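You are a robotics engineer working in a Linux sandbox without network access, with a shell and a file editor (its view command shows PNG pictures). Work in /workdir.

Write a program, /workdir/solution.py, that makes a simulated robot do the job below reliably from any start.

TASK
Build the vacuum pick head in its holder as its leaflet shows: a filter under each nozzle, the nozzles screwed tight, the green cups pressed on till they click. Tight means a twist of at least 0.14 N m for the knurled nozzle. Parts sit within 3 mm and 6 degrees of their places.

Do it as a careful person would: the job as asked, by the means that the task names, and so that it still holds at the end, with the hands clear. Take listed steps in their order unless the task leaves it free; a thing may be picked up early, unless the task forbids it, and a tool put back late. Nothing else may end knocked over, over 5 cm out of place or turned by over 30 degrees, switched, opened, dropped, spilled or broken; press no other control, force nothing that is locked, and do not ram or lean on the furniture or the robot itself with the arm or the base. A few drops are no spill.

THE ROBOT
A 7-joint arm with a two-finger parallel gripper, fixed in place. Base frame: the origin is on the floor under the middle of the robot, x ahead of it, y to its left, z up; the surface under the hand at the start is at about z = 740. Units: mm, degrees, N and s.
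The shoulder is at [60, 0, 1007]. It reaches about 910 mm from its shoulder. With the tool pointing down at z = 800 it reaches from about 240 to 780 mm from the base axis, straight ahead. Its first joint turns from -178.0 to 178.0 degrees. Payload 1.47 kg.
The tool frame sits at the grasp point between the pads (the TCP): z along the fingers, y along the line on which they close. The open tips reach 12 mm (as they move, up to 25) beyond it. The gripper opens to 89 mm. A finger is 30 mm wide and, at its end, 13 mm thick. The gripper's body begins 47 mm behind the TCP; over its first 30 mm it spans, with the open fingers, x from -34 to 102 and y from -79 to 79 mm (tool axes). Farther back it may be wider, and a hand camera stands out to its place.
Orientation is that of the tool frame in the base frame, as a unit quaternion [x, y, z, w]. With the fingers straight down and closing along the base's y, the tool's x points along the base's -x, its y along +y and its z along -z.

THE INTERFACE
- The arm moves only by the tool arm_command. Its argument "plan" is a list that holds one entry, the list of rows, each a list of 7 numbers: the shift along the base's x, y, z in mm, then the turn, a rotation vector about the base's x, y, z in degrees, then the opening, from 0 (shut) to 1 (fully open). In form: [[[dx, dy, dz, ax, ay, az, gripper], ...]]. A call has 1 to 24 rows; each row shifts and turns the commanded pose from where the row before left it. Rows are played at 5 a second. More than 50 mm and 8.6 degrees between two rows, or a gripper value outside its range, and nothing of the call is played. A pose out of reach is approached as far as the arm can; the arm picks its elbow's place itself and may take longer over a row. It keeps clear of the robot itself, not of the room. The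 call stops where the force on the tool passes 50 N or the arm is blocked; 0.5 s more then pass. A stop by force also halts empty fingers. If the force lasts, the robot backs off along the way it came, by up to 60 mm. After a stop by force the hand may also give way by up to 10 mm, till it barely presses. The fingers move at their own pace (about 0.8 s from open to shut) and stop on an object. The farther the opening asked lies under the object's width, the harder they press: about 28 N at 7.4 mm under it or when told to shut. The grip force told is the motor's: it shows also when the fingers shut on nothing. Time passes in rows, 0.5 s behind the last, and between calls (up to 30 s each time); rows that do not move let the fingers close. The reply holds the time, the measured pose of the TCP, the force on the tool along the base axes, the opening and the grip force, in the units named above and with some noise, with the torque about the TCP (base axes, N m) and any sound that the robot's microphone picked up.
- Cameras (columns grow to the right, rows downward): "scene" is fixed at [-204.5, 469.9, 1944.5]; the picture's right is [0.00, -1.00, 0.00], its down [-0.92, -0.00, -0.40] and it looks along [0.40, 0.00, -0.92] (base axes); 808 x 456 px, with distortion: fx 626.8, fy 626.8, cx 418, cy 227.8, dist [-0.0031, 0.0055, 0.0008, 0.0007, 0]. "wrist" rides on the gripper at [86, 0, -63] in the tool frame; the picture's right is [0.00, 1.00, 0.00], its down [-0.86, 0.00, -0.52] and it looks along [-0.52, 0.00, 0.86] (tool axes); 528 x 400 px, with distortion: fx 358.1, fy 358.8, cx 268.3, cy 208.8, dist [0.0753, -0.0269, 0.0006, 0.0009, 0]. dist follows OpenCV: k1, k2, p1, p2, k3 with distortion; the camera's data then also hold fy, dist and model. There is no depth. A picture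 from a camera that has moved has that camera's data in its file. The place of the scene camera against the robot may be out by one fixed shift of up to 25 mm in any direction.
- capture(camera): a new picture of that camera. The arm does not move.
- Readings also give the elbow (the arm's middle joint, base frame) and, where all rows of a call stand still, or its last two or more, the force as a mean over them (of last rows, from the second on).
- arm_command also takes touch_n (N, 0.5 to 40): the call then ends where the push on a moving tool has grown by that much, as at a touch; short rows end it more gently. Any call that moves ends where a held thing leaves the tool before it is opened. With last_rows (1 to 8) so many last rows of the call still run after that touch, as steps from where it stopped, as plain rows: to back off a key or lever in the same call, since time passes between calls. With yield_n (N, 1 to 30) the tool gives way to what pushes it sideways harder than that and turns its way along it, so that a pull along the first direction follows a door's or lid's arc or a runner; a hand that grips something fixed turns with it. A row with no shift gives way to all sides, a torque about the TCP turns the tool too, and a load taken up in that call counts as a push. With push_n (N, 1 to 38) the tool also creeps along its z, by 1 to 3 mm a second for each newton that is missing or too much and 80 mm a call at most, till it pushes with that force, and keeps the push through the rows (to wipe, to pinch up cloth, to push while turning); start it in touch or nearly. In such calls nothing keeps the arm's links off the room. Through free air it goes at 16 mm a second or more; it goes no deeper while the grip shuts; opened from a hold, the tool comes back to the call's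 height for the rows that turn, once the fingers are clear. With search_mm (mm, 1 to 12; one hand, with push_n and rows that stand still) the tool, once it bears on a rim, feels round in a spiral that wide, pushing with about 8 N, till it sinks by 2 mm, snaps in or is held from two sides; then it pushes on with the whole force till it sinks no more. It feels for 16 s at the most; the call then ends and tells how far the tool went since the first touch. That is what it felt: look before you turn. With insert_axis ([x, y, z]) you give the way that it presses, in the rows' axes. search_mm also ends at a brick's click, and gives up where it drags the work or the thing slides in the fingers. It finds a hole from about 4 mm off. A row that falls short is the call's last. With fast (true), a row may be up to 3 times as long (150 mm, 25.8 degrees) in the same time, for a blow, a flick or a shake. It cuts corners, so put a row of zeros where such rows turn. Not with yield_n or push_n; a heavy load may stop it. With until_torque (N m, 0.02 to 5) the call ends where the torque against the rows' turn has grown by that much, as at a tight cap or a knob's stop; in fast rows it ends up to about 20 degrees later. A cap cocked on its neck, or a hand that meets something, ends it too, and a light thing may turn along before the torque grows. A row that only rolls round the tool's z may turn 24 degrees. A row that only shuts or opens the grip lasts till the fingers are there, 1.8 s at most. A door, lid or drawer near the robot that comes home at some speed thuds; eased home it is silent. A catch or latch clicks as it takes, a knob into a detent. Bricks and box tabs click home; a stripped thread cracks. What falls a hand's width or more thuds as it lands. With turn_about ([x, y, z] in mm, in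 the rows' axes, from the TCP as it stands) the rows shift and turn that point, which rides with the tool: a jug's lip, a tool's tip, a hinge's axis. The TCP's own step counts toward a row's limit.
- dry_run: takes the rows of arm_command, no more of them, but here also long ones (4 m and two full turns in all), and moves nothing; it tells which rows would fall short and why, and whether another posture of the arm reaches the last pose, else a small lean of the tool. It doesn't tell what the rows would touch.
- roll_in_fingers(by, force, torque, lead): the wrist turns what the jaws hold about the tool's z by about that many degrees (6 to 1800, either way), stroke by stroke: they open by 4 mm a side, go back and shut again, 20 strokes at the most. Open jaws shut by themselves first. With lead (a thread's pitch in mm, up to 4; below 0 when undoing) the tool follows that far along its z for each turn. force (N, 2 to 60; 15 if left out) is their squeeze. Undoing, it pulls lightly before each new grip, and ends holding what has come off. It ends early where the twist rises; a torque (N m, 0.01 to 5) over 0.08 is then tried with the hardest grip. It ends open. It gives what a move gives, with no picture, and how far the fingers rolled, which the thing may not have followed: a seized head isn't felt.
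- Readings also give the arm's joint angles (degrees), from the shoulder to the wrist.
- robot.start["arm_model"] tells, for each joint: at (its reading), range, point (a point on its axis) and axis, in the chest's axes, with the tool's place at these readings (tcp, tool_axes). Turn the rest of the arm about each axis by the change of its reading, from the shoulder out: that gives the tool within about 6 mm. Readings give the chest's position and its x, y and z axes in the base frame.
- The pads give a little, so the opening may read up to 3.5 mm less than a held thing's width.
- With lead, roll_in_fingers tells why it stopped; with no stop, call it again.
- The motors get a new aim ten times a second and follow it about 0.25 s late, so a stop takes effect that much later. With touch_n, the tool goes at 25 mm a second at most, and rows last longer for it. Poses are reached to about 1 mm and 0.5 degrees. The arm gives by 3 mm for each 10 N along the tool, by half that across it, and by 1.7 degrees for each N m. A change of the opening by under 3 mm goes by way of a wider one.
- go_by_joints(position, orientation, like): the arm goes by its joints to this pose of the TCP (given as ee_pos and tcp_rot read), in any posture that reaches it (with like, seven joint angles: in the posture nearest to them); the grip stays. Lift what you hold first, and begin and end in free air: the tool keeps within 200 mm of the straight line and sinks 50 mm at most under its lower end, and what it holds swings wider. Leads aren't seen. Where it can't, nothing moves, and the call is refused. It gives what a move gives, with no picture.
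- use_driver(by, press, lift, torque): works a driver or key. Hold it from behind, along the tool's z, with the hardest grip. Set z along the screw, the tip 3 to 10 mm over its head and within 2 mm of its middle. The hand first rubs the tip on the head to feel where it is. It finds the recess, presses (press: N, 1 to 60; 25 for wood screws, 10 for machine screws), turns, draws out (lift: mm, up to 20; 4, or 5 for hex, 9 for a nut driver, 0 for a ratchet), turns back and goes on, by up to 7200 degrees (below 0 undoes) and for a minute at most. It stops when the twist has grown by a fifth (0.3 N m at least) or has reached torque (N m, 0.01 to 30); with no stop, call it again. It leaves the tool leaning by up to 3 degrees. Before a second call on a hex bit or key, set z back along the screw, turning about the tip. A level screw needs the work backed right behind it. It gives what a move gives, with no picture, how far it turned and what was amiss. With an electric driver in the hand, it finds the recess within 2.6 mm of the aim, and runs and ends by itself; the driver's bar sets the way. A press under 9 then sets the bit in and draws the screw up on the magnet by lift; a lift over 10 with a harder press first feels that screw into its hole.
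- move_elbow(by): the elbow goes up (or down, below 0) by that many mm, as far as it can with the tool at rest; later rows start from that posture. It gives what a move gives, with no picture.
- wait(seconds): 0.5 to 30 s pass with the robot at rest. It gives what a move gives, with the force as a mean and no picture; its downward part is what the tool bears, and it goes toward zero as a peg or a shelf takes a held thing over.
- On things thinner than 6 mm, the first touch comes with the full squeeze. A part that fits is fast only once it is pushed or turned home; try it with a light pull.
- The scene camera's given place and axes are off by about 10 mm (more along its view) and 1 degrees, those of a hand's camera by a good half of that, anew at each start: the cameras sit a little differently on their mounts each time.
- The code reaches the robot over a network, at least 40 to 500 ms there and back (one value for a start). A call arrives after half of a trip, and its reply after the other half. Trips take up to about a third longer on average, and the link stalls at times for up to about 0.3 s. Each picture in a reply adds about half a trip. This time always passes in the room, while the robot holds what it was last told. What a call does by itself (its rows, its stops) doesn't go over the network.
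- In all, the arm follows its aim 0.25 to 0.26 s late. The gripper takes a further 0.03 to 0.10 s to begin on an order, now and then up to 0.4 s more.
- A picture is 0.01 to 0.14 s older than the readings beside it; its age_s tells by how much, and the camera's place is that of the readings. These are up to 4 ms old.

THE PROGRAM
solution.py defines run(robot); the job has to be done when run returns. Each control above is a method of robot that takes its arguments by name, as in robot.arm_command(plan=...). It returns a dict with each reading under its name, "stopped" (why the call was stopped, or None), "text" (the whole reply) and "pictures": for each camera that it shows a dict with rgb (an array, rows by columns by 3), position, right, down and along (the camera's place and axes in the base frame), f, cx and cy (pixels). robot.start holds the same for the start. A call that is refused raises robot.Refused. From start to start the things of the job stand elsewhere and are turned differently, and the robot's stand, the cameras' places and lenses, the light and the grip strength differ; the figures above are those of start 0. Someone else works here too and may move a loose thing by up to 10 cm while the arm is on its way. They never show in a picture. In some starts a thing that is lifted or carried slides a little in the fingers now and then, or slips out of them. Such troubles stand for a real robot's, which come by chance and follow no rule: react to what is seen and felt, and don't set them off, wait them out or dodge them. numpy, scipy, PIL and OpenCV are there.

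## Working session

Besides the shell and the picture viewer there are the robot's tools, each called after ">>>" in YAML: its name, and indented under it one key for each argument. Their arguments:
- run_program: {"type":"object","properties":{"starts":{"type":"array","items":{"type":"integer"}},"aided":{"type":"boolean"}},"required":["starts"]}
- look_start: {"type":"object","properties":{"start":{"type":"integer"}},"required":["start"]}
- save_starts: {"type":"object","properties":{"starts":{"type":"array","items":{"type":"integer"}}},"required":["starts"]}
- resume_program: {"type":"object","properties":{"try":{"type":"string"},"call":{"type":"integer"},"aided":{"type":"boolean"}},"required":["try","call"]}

Start 0 reads:
time: 0.0
ee_pos: [264.2, 301.6, 1021.4]
tcp_rot: [0.0, 1.0, 0.0, 0.0]
wrist_force: [-0.2, 0.2, -0.4]
wrist_torque: [0.02, -0.01, 0.02]
grip_width: 88.7
grip_force: 0.1
joint angles: [56.1, -22.1, -0.1, 129.8, -0.1, 72.4, -124.0]
elbow: [25.1, -50.8, 1298.3]
chest position: [0.1, -0.2, 1007.2]
chest axes: [[1.0, -0.0002, 0.0], [0.0002, 1.0, 0.0], [0.0, 0.0, 1.0]]
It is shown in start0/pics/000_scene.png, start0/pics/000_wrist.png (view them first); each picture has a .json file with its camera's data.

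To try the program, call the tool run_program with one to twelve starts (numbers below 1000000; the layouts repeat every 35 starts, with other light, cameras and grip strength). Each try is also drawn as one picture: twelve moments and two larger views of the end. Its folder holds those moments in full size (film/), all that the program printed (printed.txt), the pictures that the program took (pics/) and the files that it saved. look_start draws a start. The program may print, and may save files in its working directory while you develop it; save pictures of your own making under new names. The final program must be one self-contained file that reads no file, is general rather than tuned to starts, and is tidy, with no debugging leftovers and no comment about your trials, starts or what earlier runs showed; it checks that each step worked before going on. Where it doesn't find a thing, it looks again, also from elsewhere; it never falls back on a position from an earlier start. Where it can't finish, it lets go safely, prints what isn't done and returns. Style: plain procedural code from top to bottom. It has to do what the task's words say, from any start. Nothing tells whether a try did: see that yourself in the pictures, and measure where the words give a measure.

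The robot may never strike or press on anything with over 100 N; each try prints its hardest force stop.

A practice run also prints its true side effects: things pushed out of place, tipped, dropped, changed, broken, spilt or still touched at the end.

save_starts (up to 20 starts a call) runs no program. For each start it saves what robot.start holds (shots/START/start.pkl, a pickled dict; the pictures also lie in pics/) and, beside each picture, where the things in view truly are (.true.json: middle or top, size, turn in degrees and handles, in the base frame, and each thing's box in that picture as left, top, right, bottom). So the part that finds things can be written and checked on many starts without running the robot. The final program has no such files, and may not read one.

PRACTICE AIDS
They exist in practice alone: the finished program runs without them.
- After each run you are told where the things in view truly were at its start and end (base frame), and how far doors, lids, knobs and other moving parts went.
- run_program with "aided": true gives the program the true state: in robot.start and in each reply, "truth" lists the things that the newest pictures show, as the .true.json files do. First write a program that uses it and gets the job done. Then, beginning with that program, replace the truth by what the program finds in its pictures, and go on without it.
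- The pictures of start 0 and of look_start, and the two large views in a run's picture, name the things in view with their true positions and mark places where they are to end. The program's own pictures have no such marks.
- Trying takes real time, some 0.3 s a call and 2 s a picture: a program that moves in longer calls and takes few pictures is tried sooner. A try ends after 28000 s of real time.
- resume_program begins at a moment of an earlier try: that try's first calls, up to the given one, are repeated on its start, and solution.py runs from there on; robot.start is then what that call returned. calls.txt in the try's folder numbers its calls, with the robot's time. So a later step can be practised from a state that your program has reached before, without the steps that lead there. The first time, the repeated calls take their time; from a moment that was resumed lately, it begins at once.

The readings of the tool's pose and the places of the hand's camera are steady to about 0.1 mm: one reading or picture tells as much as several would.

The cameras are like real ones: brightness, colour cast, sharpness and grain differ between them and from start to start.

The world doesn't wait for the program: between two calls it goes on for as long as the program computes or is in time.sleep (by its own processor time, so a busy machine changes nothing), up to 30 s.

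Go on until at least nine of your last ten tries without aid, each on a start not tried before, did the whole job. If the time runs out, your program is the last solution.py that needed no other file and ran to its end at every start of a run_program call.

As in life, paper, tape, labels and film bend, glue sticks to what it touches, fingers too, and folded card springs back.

```bash
cd /workdir; ls -laR . | head -50; cat start0/pics/*.json; nproc; python3 -V
```

```text
.:
total 16
drwxr-xr-x  4 agent agent 4096 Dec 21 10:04 .
drwxr-xr-x 22 root  root  4096 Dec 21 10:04 ..
drwxr-xr-x  2 agent agent 4096 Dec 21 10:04 pics
drwxr-xr-x  3 agent agent 4096 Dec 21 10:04 start0

./pics:
total 8
drwxr-xr-x 2 agent agent 4096 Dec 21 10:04 .
drwxr-xr-x 4 agent agent 4096 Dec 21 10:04 ..

./start0:
total 12
drwxr-xr-x 3 agent agent 4096 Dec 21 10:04 .
drwxr-xr-x 4 agent agent 4096 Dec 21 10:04 ..
drwxr-xr-x 2 agent agent 4096 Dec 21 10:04 pics

./start0/pics:
total 760
drwxr-xr-x 2 agent agent   4096 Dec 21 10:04 .
drwxr-xr-x 3 agent agent   4096 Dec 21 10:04 ..
-rw-r--r-- 1 agent agent    272 Jan  1  1970 000_scene.json
-rw-r--r-- 1 agent agent 505365 Jan  1  1970 000_scene.png
-rw-r--r-- 1 agent agent    272 Jan  1  1970 000_wrist.json
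-rw-r--r-- 1 agent agent 253497 Jan  1  1970 000_wrist.png
{"position": [-204.5, 469.9, 1944.5], "right": [0.0013, -1.0, 0.0], "down": [-0.9171, -0.0012, -0.3986], "along": [0.3986, 0.0005, -0.9171], "f": 626.8, "cx": 418.0, "cy": 227.8, "fy": 626.8, "dist": [-0.0031, 0.0055, 0.0008, 0.0007, 0], "model": "radial", "age_s": 0.064}{"position": [178.5, 301.2, 1084.5], "right": [-0.0001, 1.0, 0.0008], "down": [0.8558, -0.0003, 0.5173], "along": [0.5173, 0.0007, -0.8558], "f": 358.1, "cx": 268.3, "cy": 208.8, "fy": 358.8, "dist": [0.0753, -0.0269, 0.0006, 0.0009, 0], "model": "radial", "age_s": 0.039}2
Python 3.13.15
```

View /workdir/start0/pics/000_scene.png

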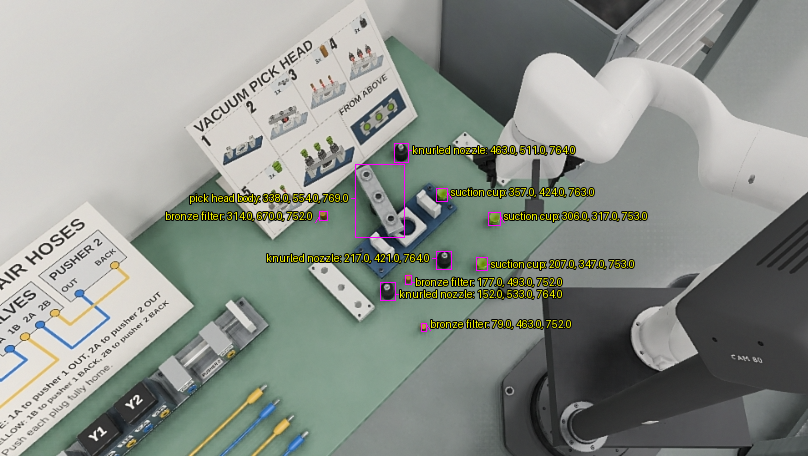

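View /workdir/start0/pics/000_wrist.png

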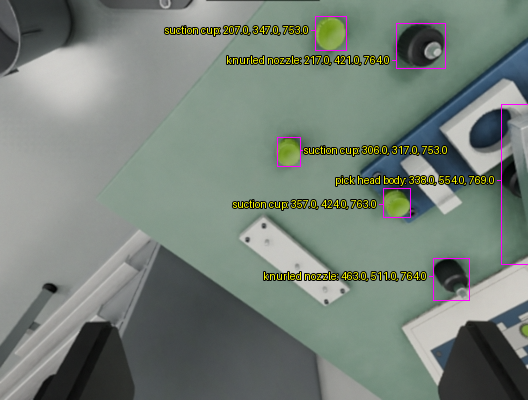

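>>> save_starts:
  starts: [0,1,2,3,4,5,6,7,8,9,10,11,12,13,14,15,16,17,18,19]

```text
shots/0: start.pkl, pics/000_scene.true.json, pics/000_wrist.true.json
shots/1: start.pkl, pics/000_scene.true.json, pics/000_wrist.true.json
shots/2: start.pkl, pics/000_scene.true.json, pics/000_wrist.true.json
shots/3: start.pkl, pics/000_scene.true.json, pics/000_wrist.true.json
shots/4: start.pkl, pics/000_scene.true.json, pics/000_wrist.true.json
shots/5: start.pkl, pics/000_scene.true.json, pics/000_wrist.true.json
shots/6: start.pkl, pics/000_scene.true.json, pics/000_wrist.true.json
shots/7: start.pkl, pics/000_scene.true.json, pics/000_wrist.true.json
shots/8: start.pkl, pics/000_scene.true.json, pics/000_wrist.true.json
shots/9: start.pkl, pics/000_scene.true.json, pics/000_wrist.true.json
shots/10: start.pkl, pics/000_scene.true.json, pics/000_wrist.true.json
shots/11: start.pkl, pics/000_scene.true.json, pics/000_wrist.true.json
shots/12: start.pkl, pics/000_scene.true.json, pics/000_wrist.true.json
shots/13: start.pkl, pics/000_scene.true.json, pics/000_wrist.true.json
shots/14: start.pkl, pics/000_scene.true.json, pics/000_wrist.true.json
shots/15: start.pkl, pics/000_scene.true.json, pics/000_wrist.true.json
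shots/16: start.pkl, pics/000_scene.true.json, pics/000_wrist.true.json
shots/17: start.pkl, pics/000_scene.true.json, pics/000_wrist.true.json
shots/18: start.pkl, pics/000_scene.true.json, pics/000_wrist.true.json
shots/19: start.pkl, pics/000_scene.true.json, pics/000_wrist.true.json
```

>>> look_start:
  start: 1

```text
time: 0.0
ee_pos: [257.1, 261.1, 1011.2]
tcp_rot: [0.0, 1.0, 0.0, 0.0]
wrist_force: [0.8, 0.3, -0.1]
wrist_torque: [0.0, 0.01, -0.03]
grip_width: 89.0
grip_force: 0.0
joint angles: [52.9, -29.6, 0.0, 137.2, 0.0, 72.4, -127.0]
elbow: [0.2, -80.1, 1287.5]
chest position: [-0.1, 0.1, 1006.9]
chest axes: [[1.0, -0.0002, 0.0], [0.0002, 1.0, 0.0], [0.0, 0.0, 1.0]]
pictures: runs/002_start1/pics/000_scene.png, runs/002_start1/pics/000_wrist.png
```

```bash
cd /workdir; ls shots/0 shots/0/pics; cat shots/0/pics/000_scene.true.json; echo; cat shots/0/pics/000_wrist.true.json; python3 -c "
import pickle
d=pickle.load(open('shots/0/start.pkl','rb'))
for k,v in d.items():
    if k=='pictures':
        for c,p in v.items(): print(c,{a:(b if a!='rgb' else b.shape) for a,b in p.items()})
    else: print(k,v)
"; pip list 2>/dev/null
```

```text
shots/0:
pics
start.pkl

shots/0/pics:
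000_scene.json
000_scene.png
000_scene.true.json
000_wrist.json
000_wrist.png
000_wrist.true.json
{"time_s": 0.0, "things": [{"name": "pick head body", "centre": [338.0, 554.0, 769.0], "size": [160.0, 40.0, 58.0], "yaw": 28.0, "tilt": 0, "foot_top_z": [740.0, 798.0], "box": [355, 164, 404, 237]}, {"name": "bronze filter", "centre": [177.0, 493.0, 752.0], "size": [12.0, 12.0, 24.0], "yaw": 95.0, "tilt": 0, "foot_top_z": [740.0, 764.0], "box": [405, 275, 411, 284]}, {"name": "bronze filter", "centre": [314.0, 670.0, 752.0], "size": [12.0, 12.0, 24.0], "yaw": -174.0, "tilt": 0, "foot_top_z": [740.0, 764.0], "box": [319, 211, 327, 220]}, {"name": "bronze filter", "centre": [79.0, 463.0, 752.0], "size": [12.0, 12.0, 24.0], "yaw": -160.0, "tilt": 0, "foot_top_z": [740.0, 764.0], "box": [421, 323, 426, 331]}, {"name": "knurled nozzle", "centre": [217.0, 421.0, 764.0], "size": [30.0, 30.0, 49.0], "yaw": -98.0, "tilt": 0, "foot_top_z": [740.0, 789.0], "box": [436, 251, 451, 269]}, {"name": "suction cup", "centre": [306.0, 317.0, 753.0], "size": [21.0, 21.0, 26.0], "yaw": 79.0, "tilt": 0, "foot_top_z": [740.0, 766.0], "box": [488, 212, 500, 225]}, {"name": "knurled nozzle", "centre": [152.0, 533.0, 764.0], "size": [30.0, 30.0, 49.0], "yaw": -14.0, "tilt": 0, "foot_top_z": [740.0, 789.0], "box": [380, 282, 395, 300]}, {"name": "suction cup", "centre": [207.0, 347.0, 753.0], "size": [21.0, 21.0, 26.0], "yaw": 164.0, "tilt": 0, "foot_top_z": [740.0, 766.0], "box": [476, 257, 487, 270]}, {"name": "knurled nozzle", "centre": [463.0, 511.0, 764.0], "size": [30.0, 30.0, 49.0], "yaw": -110.0, "tilt": 0, "foot_top_z": [740.0, 789.0], "box": [394, 143, 408, 162]}, {"name": "suction cup", "centre": [357.0, 424.0, 763.0], "size": [21.0, 21.0, 26.0], "yaw": -150.0, "tilt": 0, "foot_top_z": [750.0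, 776.0], "box": [436, 188, 447, 201]}]}
{"time_s": 0.0, "things": [{"name": "pick head body", "centre": [338.0, 554.0, 769.0], "size": [160.0, 40.0, 58.0], "yaw": 28.0, "tilt": 0, "foot_top_z": [740.0, 798.0], "box": [501, 104, 549, 264]}, {"name": "bronze filter", "centre": [177.0, 493.0, 752.0], "size": [12.0, 12.0, 24.0], "yaw": 95.0, "tilt": 0, "foot_top_z": [740.0, 764.0]}, {"name": "bronze filter", "centre": [314.0, 670.0, 752.0], "size": [12.0, 12.0, 24.0], "yaw": -174.0, "tilt": 0, "foot_top_z": [740.0, 764.0]}, {"name": "bronze filter", "centre": [79.0, 463.0, 752.0], "size": [12.0, 12.0, 24.0], "yaw": -160.0, "tilt": 0, "foot_top_z": [740.0, 764.0]}, {"name": "knurled nozzle", "centre": [217.0, 421.0, 764.0], "size": [30.0, 30.0, 49.0], "yaw": -98.0, "tilt": 0, "foot_top_z": [740.0, 789.0], "box": [396, 23, 445, 68]}, {"name": "suction cup", "centre": [306.0, 317.0, 753.0], "size": [21.0, 21.0, 26.0], "yaw": 79.0, "tilt": 0, "foot_top_z": [740.0, 766.0], "box": [277, 137, 300, 166]}, {"name": "knurled nozzle", "centre": [152.0, 533.0, 764.0], "size": [30.0, 30.0, 49.0], "yaw": -14.0, "tilt": 0, "foot_top_z": [740.0, 789.0]}, {"name": "suction cup", "centre": [207.0, 347.0, 753.0], "size": [21.0, 21.0, 26.0], "yaw": 164.0, "tilt": 0, "foot_top_z": [740.0, 766.0], "box": [315, 16, 346, 50]}, {"name": "knurled nozzle", "centre": [463.0, 511.0, 764.0], "size": [30.0, 30.0, 49.0], "yaw": -110.0, "tilt": 0, "foot_top_z": [740.0, 789.0], "box": [433, 258, 469, 300]}, {"name": "suction cup", "centre": [357.0, 424.0, 763.0], "size": [21.0, 21.0, 26.0], "yaw": -150.0, "tilt": 0, "foot_top_z": [750.0, 776.0], "box": [383, 188, 410, 217]}]}stopped None
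text time: 0.0
ee_pos: [264.2, 301.6, 1021.4]
tcp_rot: [0.0, 1.0, 0.0, 0.0]
wrist_force: [-0.2, 0.2, -0.4]
wrist_torque: [0.02, -0.01, 0.02]
grip_width: 88.7
grip_force: 0.1
joint angles: [56.1, -22.1, -0.1, 129.8, -0.1, 72.4, -124.0]
elbow: [25.1, -50.8, 1298.3]
chest position: [0.1, -0.2, 1007.2]
chest axes: [[1.0, -0.0002, 0.0], [0.0002, 1.0, 0.0], [0.0, 0.0, 1.0]]
time 0.0
ee_pos [264.2, 301.6, 1021.4]
tcp_rot [0.0, 1.0, 0.0, 0.0]
wrist_force [-0.2, 0.2, -0.4]
wrist_torque [0.02, -0.01, 0.02]
grip_width 88.7
grip_force 0.1
joint angles [56.1, -22.1, -0.1, 129.8, -0.1, 72.4, -124.0]
elbow [25.1, -50.8, 1298.3]
chest position [0.1, -0.2, 1007.2]
chest axes [[1.0, -0.0002, 0.0], [0.0002, 1.0, 0.0], [0.0, 0.0, 1.0]]
scene {'position': array([-204.5,  469.9, 1944.5]), 'right': array([ 0.0013, -1.    ,  0.    ]), 'down': array([-0.9171, -0.0012, -0.3986]), 'along': array([ 3.986e-01,  5.000e-04, -9.171e-01]), 'f': 626.8, 'cx': 418.0, 'cy': 227.8, 'fy': 626.8, 'dist': array([-0.0031,  0.0055,  0.0008,  0.0007,  0.    ]), 'model': 'radial', 'age_s': 0.064, 'rgb': (456, 808, 3)}
wrist {'position': array([ 178.5,  301.2, 1084.5]), 'right': array([-1.e-04,  1.e+00,  8.e-04]), 'down': array([ 8.558e-01, -3.000e-04,  5.173e-01]), 'along': array([ 5.173e-01,  7.000e-04, -8.558e-01]), 'f': 358.1, 'cx': 268.3, 'cy': 208.8, 'fy': 358.8, 'dist': array([ 0.0753, -0.0269,  0.0006,  0.0009,  0.    ]), 'model': 'radial', 'age_s': 0.039, 'rgb': (400, 528, 3)}
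arm_model {'at': [56.05, -22.12, -0.13, 129.76, -0.05, 72.36, -124.04], 'range': [[-175.0, 175.0], [-116.0, 118.0], [-175.0, 175.0], [-3.0, 181.0], [-175.0, 175.0], [-95.0, 178.0], [-175.0, 175.0]], 'point': [[60.0, 0.0, 0.0], [60.0, 0.0, 0.0], [-1.6, -91.5, 271.4], [25.6, -51.3, 291.2], [221.6, 238.6, 261.3], [221.6, 238.6, 261.3], [264.1, 301.6, 164.3]], 'axis': [[0.0, 0.0, 1.0], [-0.8296, 0.5584, 0.0], [-0.2103, -0.3124, 0.9264], [-0.8284, 0.5601, 0.0008], [0.5336, 0.7896, -0.303], [-0.8286, 0.5599, 0.0], [0.0, 0.0, -1.0]], 'slides': [False, False, False, False, False, False, False], 'tcp': [264.1, 301.6, 14.5], 'tool_axes': [[-1.0, 0.0002, 0.0], [0.0002, 1.0, 0.0], [0.0, 0.0, -1.0]]}
```

View /workdir/runs/002_start1/pics/000_scene.png

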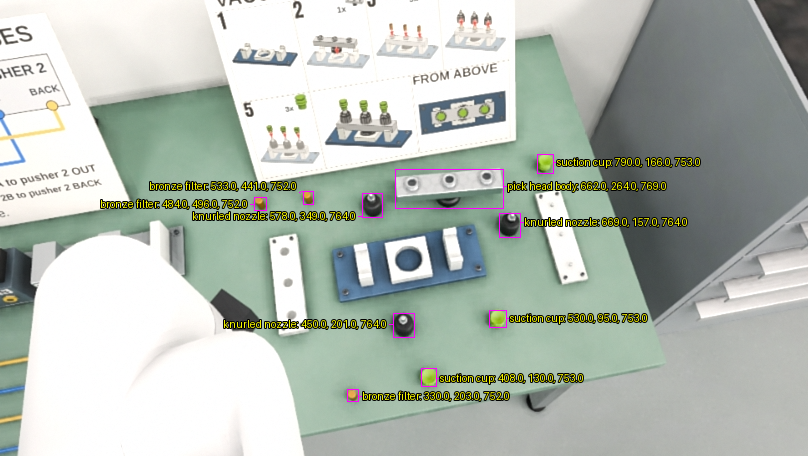

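View /workdir/runs/002_start1/pics/000_wrist.png

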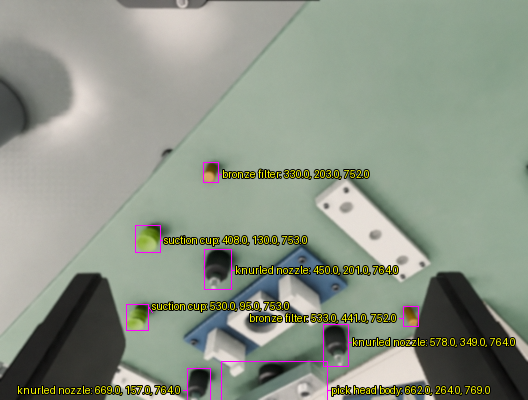

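```bash
cd /workdir; mkdir -p tmp; cat > tmp/sheet.py <<'E'
import pickle,cv2,numpy as np,sys,json
def sheet(ids,cam,name,cols):
    ims=[]
    for i in ids:
        d=pickle.load(open(f'shots/{i}/start.pkl','rb'))
        im=d['pictures'][cam]['rgb'][:,:,::-1].copy()
        cv2.putText(im,str(i),(5,25),0,0.9,(0,0,255),2)
        ims.append(im)
    h=max(i.shape[0] for i in ims);w=max(i.shape[1] for i in ims)
    ims=[np.pad(i,((0,h-i.shape[0]),(0,w-i.shape[1]),(0,0))) for i in ims]
    while len(ims)%cols: ims.append(ims[0]*0)
    cv2.imwrite(name,np.vstack([np.hstack(ims[k:k+cols]) for k in range(0,len(ims),cols)]))
if __name__=='__main__':
  sheet(range(2,8),'scene','tmp/s1.png',2)
  sheet(range(8,14),'scene','tmp/s2.png',2)
  sheet(range(14,20),'scene','tmp/s3.png',2)
  sheet(range(0,20),'wrist','tmp/w1.png',4)
  for i in range(20):
    d=pickle.load(open(f'shots/{i}/start.pkl','rb'))
    s=d['pictures']['scene'];w=d['pictures']['wrist']
    print(i,d['ee_pos'],d['tcp_rot'],d['chest position'],s['position'],s['along'],s['f'],s['rgb'].shape,w['f'],w['rgb'].shape,w['position']-d['ee_pos'])
E
python3 tmp/sheet.py
```

```text
0 [264.2, 301.6, 1021.4] [0.0, 1.0, 0.0, 0.0] [0.1, -0.2, 1007.2] [-204.5  469.9 1944.5] [ 3.986e-01  5.000e-04 -9.171e-01] 626.8 (456, 808, 3) 358.1 (400, 528, 3) [-85.7  -0.4  63.1]
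1 [257.1, 261.1, 1011.2] [0.0, 1.0, 0.0, 0.0] [-0.1, 0.1, 1006.9] [ 268.8   36.9 1622.1] [ 0.3313  0.2353 -0.9137] 626.8 (456, 808, 3) 358.1 (400, 528, 3) [-87.   -0.4  63.2]
2 [328.8, 390.3, 1008.8] [0.0, 1.0, 0.0, 0.0] [0.1, -0.0, 1007.0] [ 352.6   83.6 1707.2] [ 0.1487  0.2842 -0.9472] 626.8 (456, 808, 3) 358.1 (400, 528, 3) [-86.4  -0.5  63.1]
3 [117.1, 518.8, 1009.1] [0.0, 1.0, 0.0, 0.0] [0.1, -0.0, 1007.0] [ 347.4  150.3 1672.7] [-0.0368  0.3641 -0.9306] 552.9 (456, 808, 3) 358.1 (400, 528, 3) [-86.3  -0.7  63.2]
4 [133.5, -392.9, 1088.3] [0.0, 1.0, -0.001, 0.0] [0.1, -0.0, 1007.1] [ 258.9   -4.3 1697.1] [ 0.1644 -0.2055 -0.9647] 530.0 (456, 808, 3) 358.1 (400, 528, 3) [-85.6  -0.4  63.1]
5 [125.0, 494.7, 1090.1] [0.0, 1.0, 0.0, 0.0] [-0.0, -0.0, 1006.9] [ 256.4  287.  1715.3] [ 0.1424  0.1843 -0.9725] 626.8 (456, 808, 3) 358.1 (400, 528, 3) [-86.6   0.3  63.2]
6 [23.5, 514.2, 1037.3] [0.0, 1.0, 0.0, 0.0] [0.0, 0.1, 1007.0] [ 258.6  207.  1700. ] [ 0.0837  0.2492 -0.9648] 553.2 (456, 808, 3) 358.1 (400, 528, 3) [-85.8  -0.5  62.8]
7 [226.2, 478.4, 1052.5] [0.0, 1.0, 0.0, 0.0] [0.1, -0.2, 1007.0] [ 240.8   88.  1671.3] [ 0.2053  0.1933 -0.9594] 558.3 (456, 808, 3) 358.1 (400, 528, 3) [-85.7  -0.6  63.1]
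8 [167.7, 477.8, 1101.8] [0.0, 1.0, 0.0, 0.0] [-0.1, -0.0, 1007.2] [ 370.3  181.1 1674.2] [ 0.0154  0.2945 -0.9555] 456.9 (456, 808, 3) 358.1 (400, 528, 3) [-86.3  -0.6  63.2]
9 [125.8, 436.0, 1031.4] [0.0, 1.0, 0.0, 0.0] [0.0, 0.0, 1007.0] [ 389.4  188.  1699.5] [-0.0954  0.3487 -0.9324] 463.0 (456, 808, 3) 358.1 (400, 528, 3) [-86.1   0.5  63.1]
10 [451.2, 271.1, 1030.3] [0.0, 1.0, 0.0, 0.0] [0.0, 0.0, 1007.1] [ 462.3   12.4 1719.5] [-0.0148  0.1623 -0.9866] 480.5 (456, 808, 3) 358.1 (400, 528, 3) [-86.4  -0.4  63.1]
11 [442.3, 136.5, 1009.0] [0.0, 1.0, 0.0, 0.0] [0.1, -0.0, 1007.0] [ 156.2  340.4 1717. ] [ 0.1325  0.1555 -0.9789] 534.8 (456, 808, 3) 358.1 (400, 528, 3) [-85.3   0.1  63.1]
12 [456.0, 33.9, 1027.6] [0.0, 1.0, 0.0, 0.0] [-0.0, -0.1, 1007.0] [ 574.8 -108.6 1672.3] [ 0.0592  0.2696 -0.9611] 475.2 (456, 808, 3) 358.1 (400, 528, 3) [-86.3   0.4  63.1]
13 [361.7, 316.4, 1026.0] [0.0, 1.0, 0.0, 0.0] [0.1, -0.1, 1007.0] [ 491.8 -202.4 1505.3] [-0.1728  0.6471 -0.7425] 607.6 (456, 808, 3) 358.1 (400, 528, 3) [-85.4  -0.4  63.3]
14 [184.5, 434.7, 1019.2] [0.0, 1.0, 0.0, 0.0] [0.1, 0.1, 1007.0] [ 801.8  316.8 1404.7] [-0.7507  0.1564 -0.6419] 626.8 (456, 808, 3) 358.1 (400, 528, 3) [-85.9   0.6  63.1]
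15 [-103.0, 487.3, 1055.8] [0.0, 1.0, 0.0, 0.0] [-0.0, -0.1, 1007.2] [ 252.5  230.4 1687.2] [ 0.0114  0.2273 -0.9738] 443.7 (456, 808, 3) 358.1 (400, 528, 3) [-86.5   0.8  63.3]
16 [56.9, 444.5, 1098.0] [0.0, 1.0, 0.0, 0.0] [0.0, 0.0, 1007.0] [ 918.1  136.3 1507.4] [-0.6493  0.2585 -0.7153] 482.2 (456, 808, 3) 358.1 (400, 528, 3) [-86.6   0.6  63.2]
17 [417.0, 200.7, 1062.3] [0.0, 1.0, 0.0, 0.0] [0.2, -0.0, 1007.1] [ 167.1   61.4 1676.8] [ 0.0578  0.4419 -0.8952] 626.8 (456, 808, 3) 358.1 (400, 528, 3) [-86.1  -0.5  63.1]
18 [204.2, 405.2, 1041.4] [0.0, 1.0, 0.0, 0.0] [0.1, -0.1, 1007.0] [ 381.9  111.8 1692.2] [ 0.047   0.2861 -0.9571] 519.5 (456, 808, 3) 358.1 (400, 528, 3) [-86.6  -0.2  62.7]
19 [350.5, 121.5, 1056.8] [0.0, 1.0, 0.0, 0.0] [0.0, 0.1, 1006.8] [ -23.1  388.9 1704.5] [ 0.3814  0.0228 -0.9241] 561.6 (456, 808, 3) 358.1 (400, 528, 3) [-86.2   0.7  62.9]
```

>>> save_starts:
  starts: [20,21,22,23,24,25,26,27,28,29,30,31,32,33,34]

```text
shots/20: start.pkl, pics/000_scene.true.json, pics/000_wrist.true.json
shots/21: start.pkl, pics/000_scene.true.json, pics/000_wrist.true.json
shots/22: start.pkl, pics/000_scene.true.json, pics/000_wrist.true.json
shots/23: start.pkl, pics/000_scene.true.json, pics/000_wrist.true.json
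shots/24: start.pkl, pics/000_scene.true.json, pics/000_wrist.true.json
shots/25: start.pkl, pics/000_scene.true.json, pics/000_wrist.true.json
shots/26: start.pkl, pics/000_scene.true.json, pics/000_wrist.true.json
shots/27: start.pkl, pics/000_scene.true.json, pics/000_wrist.true.json
shots/28: start.pkl, pics/000_scene.true.json, pics/000_wrist.true.json
shots/29: start.pkl, pics/000_scene.true.json, pics/000_wrist.true.json
shots/30: start.pkl, pics/000_scene.true.json, pics/000_wrist.true.json
shots/31: start.pkl, pics/000_scene.true.json, pics/000_wrist.true.json
shots/32: start.pkl, pics/000_scene.true.json, pics/000_wrist.true.json
shots/33: start.pkl, pics/000_scene.true.json, pics/000_wrist.true.json
shots/34: start.pkl, pics/000_scene.true.json, pics/000_wrist.true.json
```

View /workdir/tmp/s1.png

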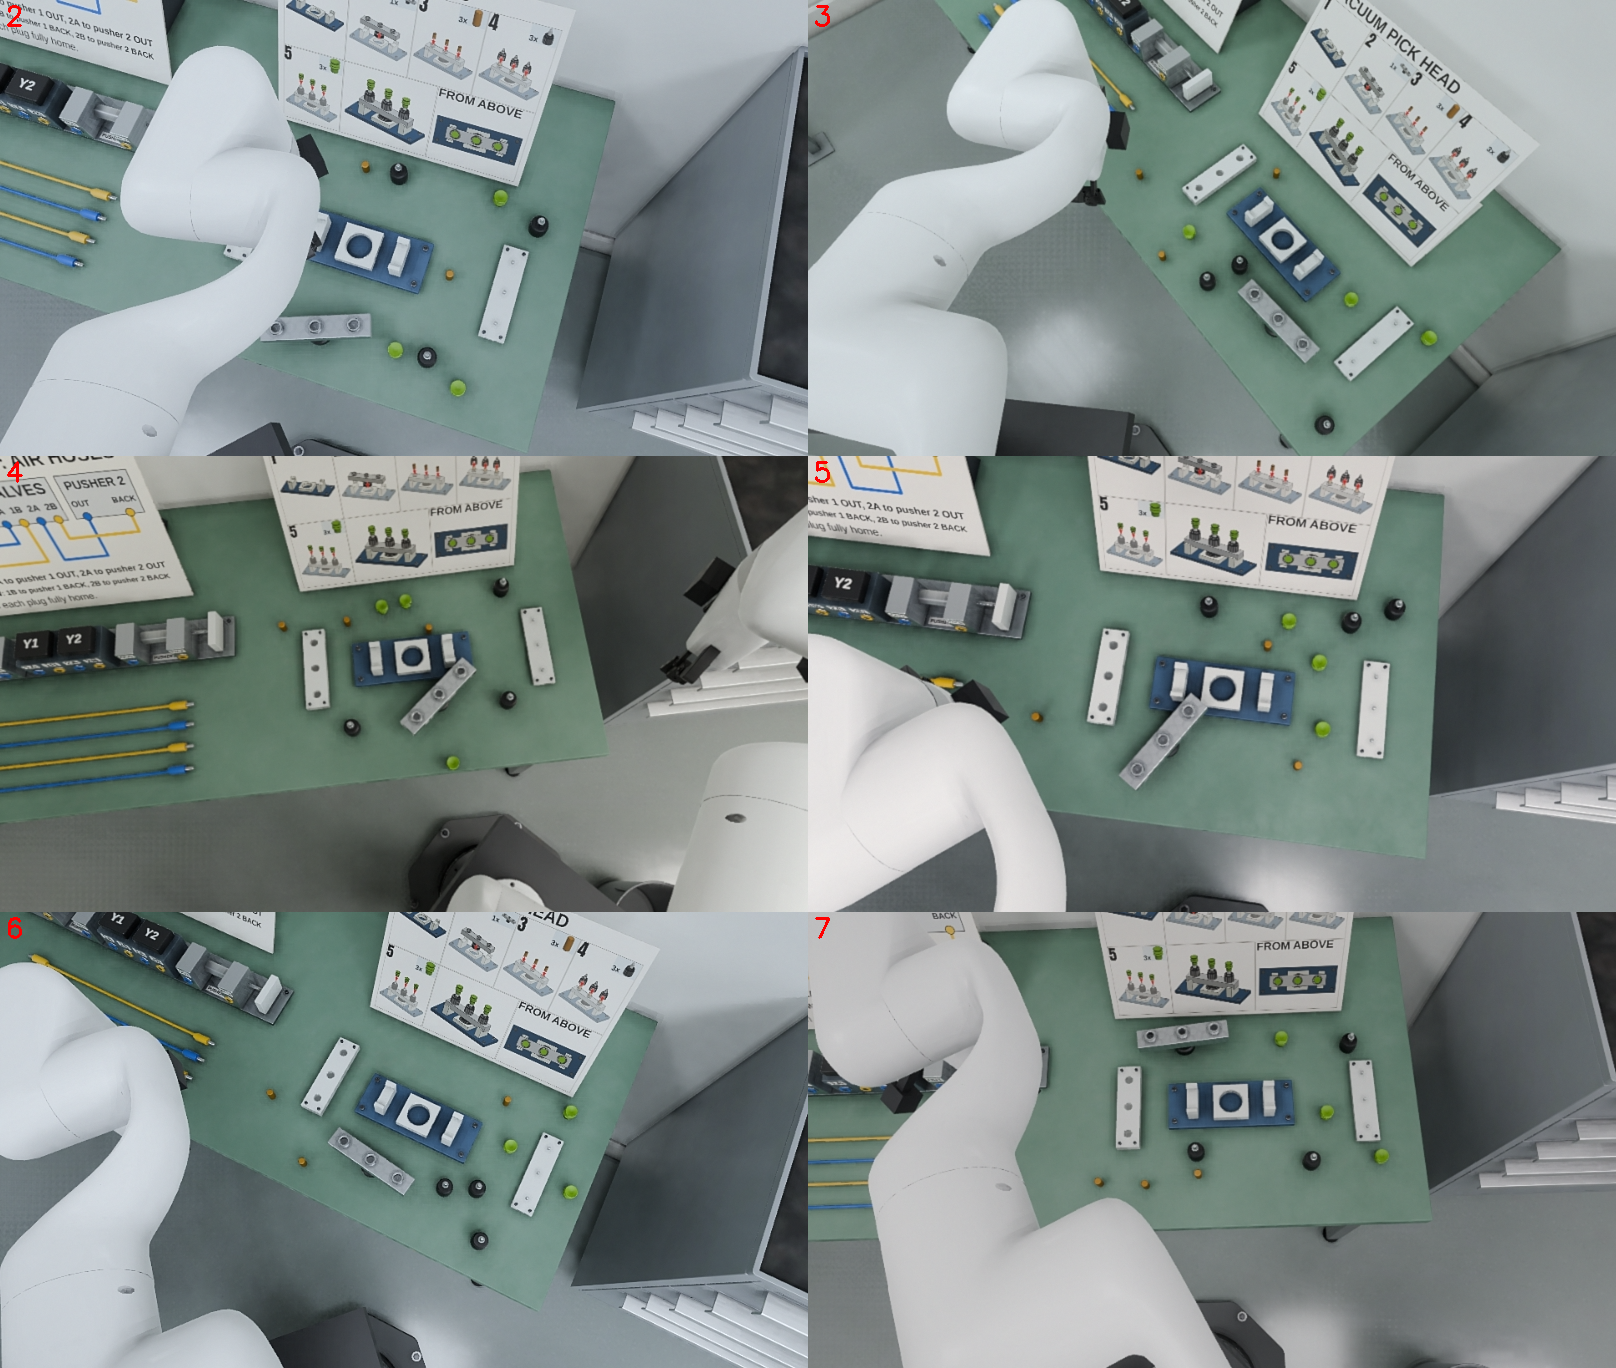

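```bash
cd /workdir; cat > tmp/t2.py <<'E'
import pickle,json,numpy as np
for i in range(35):
    d=pickle.load(open(f'shots/{i}/start.pkl','rb'))
    th=json.load(open(f'shots/{i}/pics/000_scene.true.json'))['things']
    s=''
    for t in th:
        c=t['centre']
        s+=f" {t['name'].split()[-1][:3]}({c[0]:.0f},{c[1]:.0f},{t['foot_top_z'][0]:.0f}" + (f",yaw{t['yaw']:.0f}" if 'body' in t['name'] else '') + (f",T{t['tilt']}" if t['tilt'] else '')+')'
    print(i,len(th),s)
print(set((t['name'],tuple(t['size'])) for i in range(35) for t in json.load(open(f'shots/{i}/pics/000_scene.true.json'))['things']))
E
python3 tmp/t2.py; python3 -c "
import sys; sys.path.insert(0,'tmp')
from sheet import *
sheet(range(20,28),'scene','tmp/s4.png',2)
sheet(range(28,35),'scene','tmp/s5.png',2)"
```

```text
0 10  bod(338,554,740,yaw28) fil(177,493,740) fil(314,670,740) fil(79,463,740) noz(217,421,740) cup(306,317,740) noz(152,533,740) cup(207,347,740) noz(463,511,740) cup(357,424,750)
1 10  bod(662,264,740,yaw-50) fil(484,496,740) fil(533,441,740) fil(330,203,740) noz(669,157,740) cup(530,95,740) noz(578,349,740) cup(408,130,740) noz(450,201,740) cup(790,166,740)
2 11  bod(282,302,740,yaw-25) fil(496,288,740) fil(460,512,740) fil(372,532,740) noz(503,475,740) cup(627,361,740) noz(659,293,740) cup(427,133,740) noz(408,193,740) cup(371,223,740) lea(586,586,740)
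3 12  bod(392,381,740,yaw138) fil(180,484,740) fil(113,644,740) fil(372,671,740) noz(266,445,740) cup(223,533,740) noz(320,481,740) cup(516,435,740) noz(478,227,740) cup(646,382,740) plu(34,781,739,T90) plu(61,807,739,T90)
4 10  bod(376,-217,740,yaw-95) fil(694,-146,740) fil(475,-314,740) fil(605,-230,740) noz(464,-81,740) cup(571,-292,740) noz(419,-467,740) cup(543,-329,740) noz(278,-295,740) cup(286,-143,740)
5 12  bod(273,449,740,yaw-168) fil(409,301,740) fil(492,475,740) fil(141,604,740) noz(459,583,740) cup(542,485,740) noz(620,423,740) cup(473,320,740) noz(689,398,740) cup(536,403,740) plu(34,710,739,T90) plu(61,737,739,T90)
6 14  bod(251,439,740,yaw-54) fil(117,624,740) fil(137,483,740) fil(520,474,740) noz(358,360,740) cup(492,391,740) noz(411,340,740) cup(561,281,740) noz(383,254,740) cup(619,416,740) plu(-58,689,739,T90) plu(-29,717,739,T90) plu(-1,746,739,T90) plu(25,772,739,T90)
7 10  bod(490,463,740,yaw141) fil(332,274,740) fil(208,387,740) fil(258,327,740) noz(481,150,740) cup(614,338,740) noz(358,304,740) cup(562,187,740) noz(691,245,740) cup(565,69,740)
8 10  bod(347,391,740,yaw28) fil(395,720,740) fil(187,670,740) fil(243,432,740) noz(178,586,740) cup(291,525,740) noz(438,298,740) cup(667,413,740) noz(532,434,740) cup(490,399,740)
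9 12  bod(294,454,740,yaw-49) fil(206,523,740) fil(234,796,740) fil(555,517,740) noz(384,372,740) cup(452,327,740) noz(403,295,740) cup(524,258,740) noz(567,467,740) cup(498,560,740) plu(-22,724,739,T90) plu(6,753,739,T90)
10 11  bod(544,21,740,yaw126) fil(395,247,740) fil(594,301,740) fil(590,403,740) noz(648,245,740) cup(673,195,740) noz(337,219,740) cup(455,125,740) noz(618,334,740) cup(670,150,740,T180) lea(727,444,740)
11 10  bod(411,363,740,yaw-80) fil(518,550,740) fil(288,512,740) fil(105,617,740) noz(220,512,740) cup(413,495,750) noz(291,436,740) cup(258,471,740) noz(639,552,740) cup(386,665,740)
12 10  bod(461,257,740,yaw-112) fil(691,315,740) fil(701,86,740) fil(310,361,740) noz(740,-6,740) cup(540,127,740) noz(642,16,740) cup(694,187,750) noz(570,470,740) cup(768,192,740)
13 11  bod(337,365,740,yaw42) fil(492,516,740) fil(477,586,740) fil(354,605,740) noz(249,460,740) cup(529,371,740) noz(518,174,740) cup(422,258,740) noz(409,566,740) cup(452,216,740) lea(586,657,740)
14 11  bod(191,463,740,yaw105) fil(57,458,740) fil(306,387,740) fil(40,661,740) noz(342,502,740) cup(101,476,740) noz(343,632,740) cup(278,680,740) noz(166,654,740) cup(351,410,740) lea(200,829,740)
15 13  bod(324,354,740,yaw-67) fil(76,539,740) fil(182,519,740) fil(140,514,740) noz(435,279,740) cup(518,486,740) noz(413,555,740) cup(503,555,740) noz(221,768,740) cup(234,468,740) plu(-93,724,739,T90) plu(-65,753,739,T90) plu(-36,781,739,T90)
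16 14  bod(216,360,740,yaw124) fil(443,353,740) fil(415,292,740) fil(371,311,740) noz(455,524,740) cup(553,547,740) noz(588,374,740) cup(575,311,740) noz(642,321,740) cup(679,533,740) plu(72,414,739,T90) plu(72,376,739,T90) plu(72,336,739,T90) plu(72,296,739,T90)
17 10  bod(201,402,740,yaw30) fil(96,493,740) fil(137,514,740) fil(389,530,740) noz(440,214,740) cup(383,578,740) noz(329,248,740) cup(441,411,740) noz(334,603,740) cup(466,492,740)
18 10  bod(229,476,740,yaw56) fil(233,661,740) fil(246,633,740) fil(356,361,740) noz(443,266,740) cup(516,514,740) noz(588,243,740) cup(708,385,740) noz(577,414,740) cup(489,479,740)
19 10  bod(204,672,740,yaw-29) fil(446,587,740) fil(203,468,740) fil(261,502,740) noz(543,498,740) cup(681,341,740) noz(471,313,740) cup(363,343,740) noz(492,523,740) cup(565,444,740)
20 10  bod(510,121,740,yaw-45) fil(602,296,740) fil(570,373,740) fil(398,280,740) noz(491,29,740) cup(582,-51,740) noz(668,272,740) cup(695,181,740) noz(422,228,740) cup(754,201,740)
21 10  bod(178,520,740,yaw-116) fil(302,679,740) fil(93,568,740) fil(180,754,740) noz(471,460,740) cup(261,430,740) noz(314,300,740) cup(367,611,740) noz(269,350,740) cup(380,378,740)
22 10  bod(386,168,740,yaw74) fil(513,382,740) fil(555,291,740) fil(601,268,740) noz(743,-43,740) cup(545,-15,740) noz(461,22,740) cup(663,73,740) noz(603,-4,740) cup(485,81,740)
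23 10  bod(132,590,740,yaw-88) fil(457,468,740) fil(352,443,740) fil(255,561,740) noz(341,373,740) cup(272,508,740) noz(496,303,740) cup(399,387,740) noz(341,696,740) cup(502,576,740)
24 10  bod(159,702,740,yaw51) fil(247,430,740) fil(392,528,740) fil(191,408,740) noz(503,226,740) cup(329,228,740) noz(456,494,740) cup(555,280,740,T180) noz(505,384,740) cup(354,585,740)
25 11  bod(300,341,740,yaw-13) fil(409,537,740) fil(227,460,740) fil(298,635,740) noz(166,420,740) cup(488,396,740) noz(369,601,740) cup(354,188,740) noz(472,300,740) cup(645,367,740) lea(551,621,740)
26 11  bod(118,583,740,yaw74) fil(284,311,740) fil(118,401,740) fil(224,658,740) noz(385,134,740) cup(421,280,740) noz(171,384,740) cup(285,485,750) noz(354,237,740) cup(406,388,740) lea(502,523,740)
27 10  bod(289,354,740,yaw-36) fil(216,309,740) fil(125,648,740) fil(351,555,740) noz(436,190,740) cup(439,349,739,T90) noz(146,441,740) cup(189,478,740) noz(518,420,740) cup(386,220,740)
28 10  bod(259,399,740,yaw161) fil(326,277,740) fil(324,632,740) fil(392,552,740) noz(514,421,740) cup(358,234,740) noz(438,296,740) cup(491,462,740) noz(403,485,740) cup(526,342,740)
29 11  bod(471,119,740,yaw79) fil(738,118,740) fil(548,440,740) fil(576,374,740) noz(752,-60,740) cup(679,232,740) noz(589,-22,740) cup(637,287,740) noz(678,-42,740) cup(548,23,740) plu(273,454,739,T90)
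30 13  bod(412,242,740,yaw10) fil(488,456,740) fil(710,213,740) fil(277,245,740) noz(596,350,740) cup(613,42,740) noz(496,48,740) cup(657,267,740) noz(669,169,740) cup(538,102,740) plu(176,498,739,T90) plu(202,524,739,T90) plu(147,470,739,T90)
31 10  bod(140,668,740,yaw72) fil(307,457,740) fil(261,412,740) fil(356,370,740) noz(503,556,740) cup(416,639,740) noz(515,256,740) cup(612,510,740) noz(376,302,740) cup(344,467,740,T180)
32 10  bod(61,530,740,yaw-117) fil(396,410,740) fil(405,592,740) fil(232,568,740) noz(208,619,740) cup(576,626,740,T180) noz(498,395,740) cup(561,376,740) noz(255,324,740) cup(280,606,740)
33 10  bod(531,522,740,yaw95) fil(427,679,740) fil(187,563,740) fil(420,413,740) noz(450,326,740) cup(385,350,740) noz(551,386,740) cup(731,411,740) noz(666,329,740) cup(406,277,740)
34 15  bod(347,258,740,yaw-42) fil(683,273,740) fil(707,228,740) fil(545,121,740) noz(489,396,740) cup(548,61,740) noz(411,139,740) cup(745,173,740) noz(457,202,740) cup(594,330,740) lea(727,445,740) plu(202,524,739,T90) plu(176,498,739,T90) plu(147,470,739,T90) plu(119,441,739,T90)
{('yellow hose plug', (14.0, 14.0, 44.0)), ('knurled nozzle', (30.0, 30.0, 49.0)), ('pick head body', (160.0, 40.0, 58.0)), ('pick head leaflet', (420.0, 193.0, 265.0)), ('blue hose plug', (14.0, 14.0, 44.0)), ('suction cup', (21.0, 21.0, 26.0)), ('bronze filter', (12.0, 12.0, 24.0))}
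```

View /workdir/tmp/s2.png

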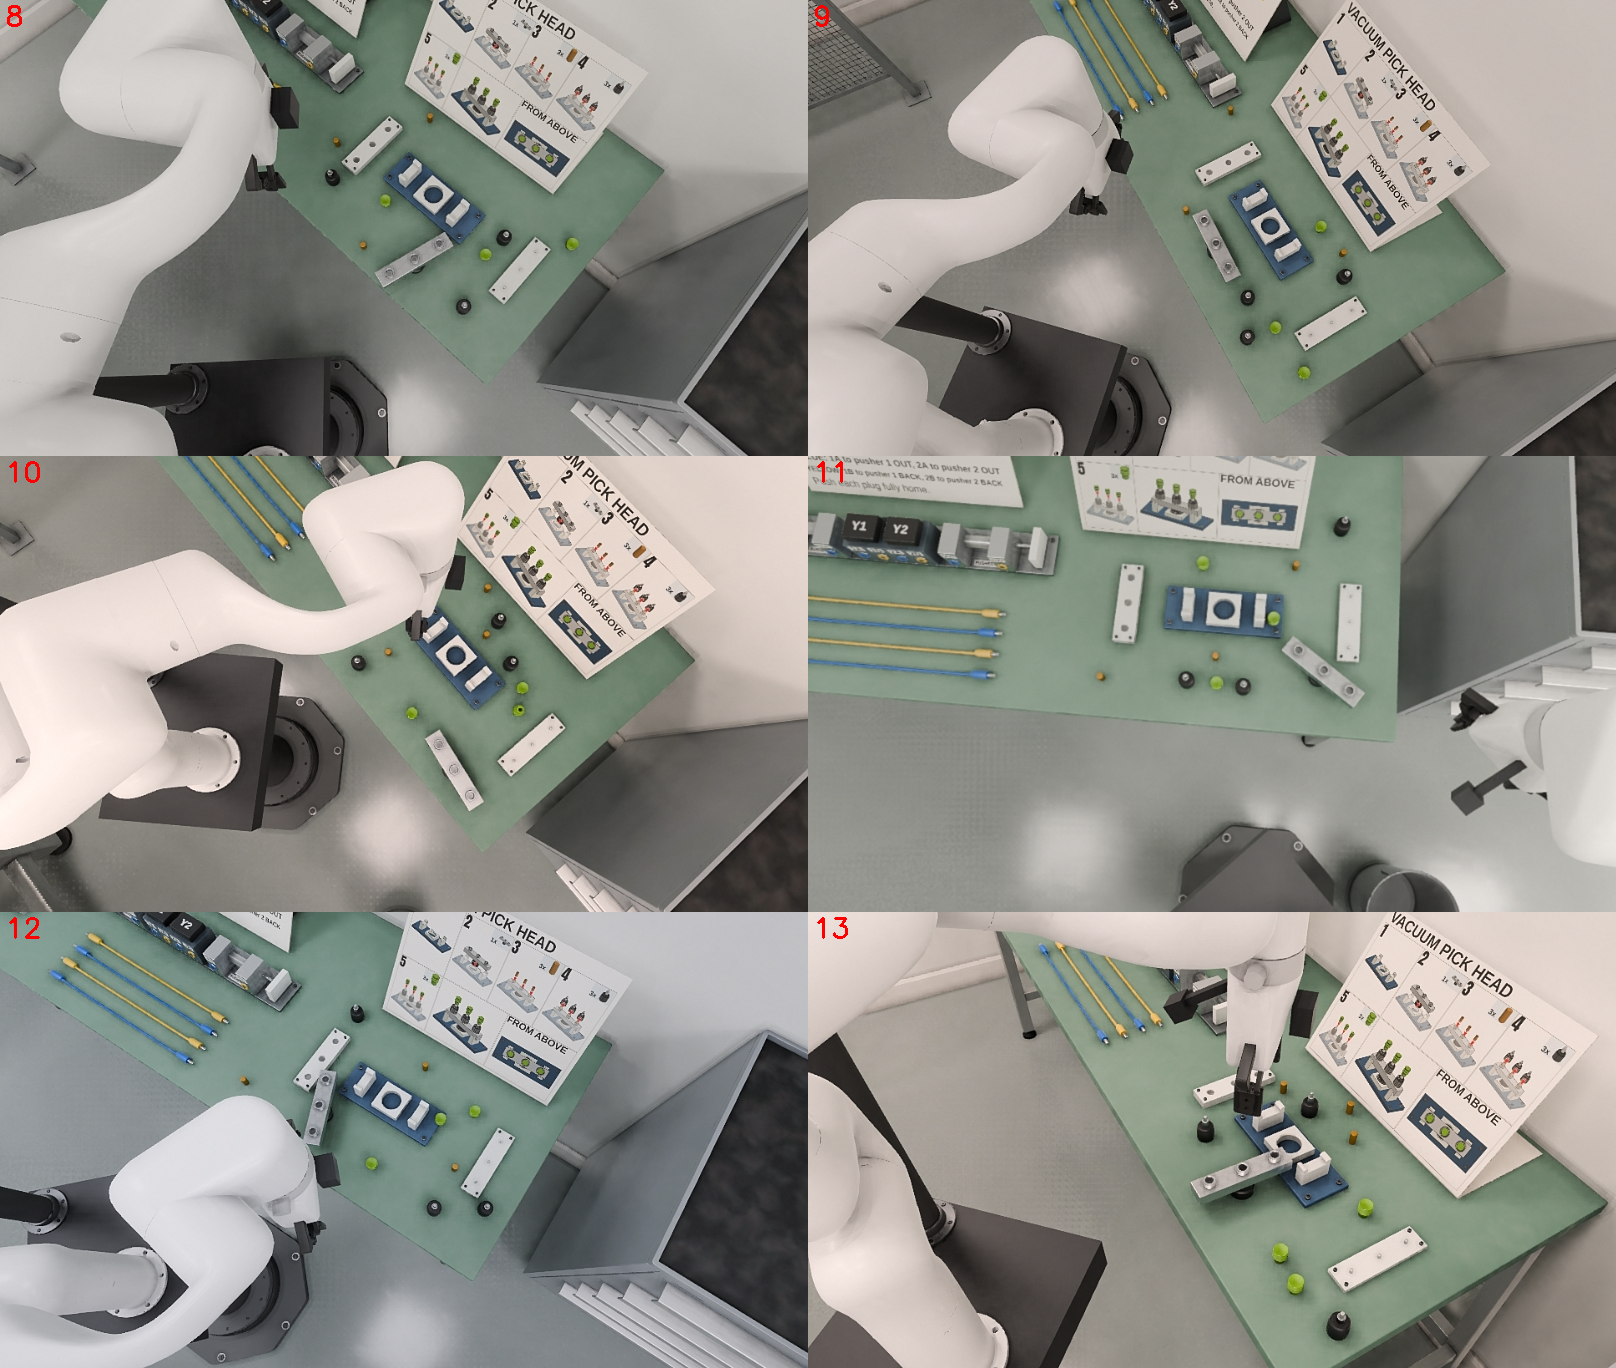

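```bash
cd /workdir; cat > lib0.py <<'E'
import numpy as np, cv2, pickle
from scipy.spatial.transform import Rotation as Rot
S={}
def down(yaw):
    return Rot.from_euler('z',yaw,degrees=True)*Rot.from_quat([0,1,0,0])
def begin(robot):
    S['r']=robot; S['p']=np.array(robot.start['ee_pos'],float); S['R']=Rot.from_quat(robot.start['tcp_rot']); S['g']=1.0 if robot.start['grip_width']>85 else S.get('g0',0.0); S['last']=robot.start
def note(r):
    S['last']=r; return r
def brief(r,tag=''):
    R=Rot.from_quat(r['tcp_rot'])
    print(tag,'t',r['time'],'p',r['ee_pos'],'z',R.apply([0,0,1]).round(3),'x',R.apply([-1,0,0]).round(3),'F',r['wrist_force'],'T',r['wrist_torque'],'w',r['grip_width'],r['grip_force'],'stop',r['stopped'],'pics',list(r.get('pictures',{})))
def move(p=None,R=None,g=None,step=45,astep=8,**kw):
    p=S['p'] if p is None else np.array(p,float); R=S['R'] if R is None else R; g=S['g'] if g is None else g
    d=p-S['p']; a=(R*S['R'].inv()).as_rotvec(degrees=True)
    n=max(1,int(np.ceil(max(np.linalg.norm(d)/step,np.linalg.norm(a)/astep))))
    rows=[[*(d/n),*(a/n),g]]*n
    rows=[[float(x) for x in r] for r in rows]
    for k in range(0,n,24):
        r=note(S['r'].arm_command(plan=[rows[k:k+24]],**kw))
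        if r['stopped']: break
    S['g']=g
    if r['stopped']:
        S['p']=np.array(r['ee_pos']); S['R']=Rot.from_quat(r['tcp_rot'])
    else: S['p']=p; S['R']=R
    return r
CAM=np.array([86,0,-63.]); ALONG=np.array([-0.517,0,0.856])
def lookat(pt,yaw,dist,pitch=0):
    R=down(yaw)*Rot.from_euler('y',pitch,degrees=True)
    p=np.array(pt)-R.apply(CAM+ALONG*dist)
    return p,R
E
cat > solution.py <<'E'
import sys; sys.path.insert(0,'/workdir')
exec(open('/workdir/lib0.py').read())
def run(robot):
    begin(robot)
    print(robot.start['truth'])
    def shot(pt,yaw,dist,pitch=0):
        p,R=lookat(pt,yaw,dist,pitch)
        r=move(p,R); brief(r); print(r['text'])
        r=robot.capture(camera='wrist'); print(r['text'])
    shot([700,425,870],35,260,-15)
    shot([700,425,870],35,330,-5)
    shot([520,230,760],35,300,0)
    shot([520,230,760],35,200,0)
    shot([665,170,755],35,200,0)
    shot([665,170,755],35,150,0)
    shot([544,21,790],35,200,0)
    shot([600,315,760],35,180,0)
    robot.capture(camera='scene')
E
```

```text
(no output)
```

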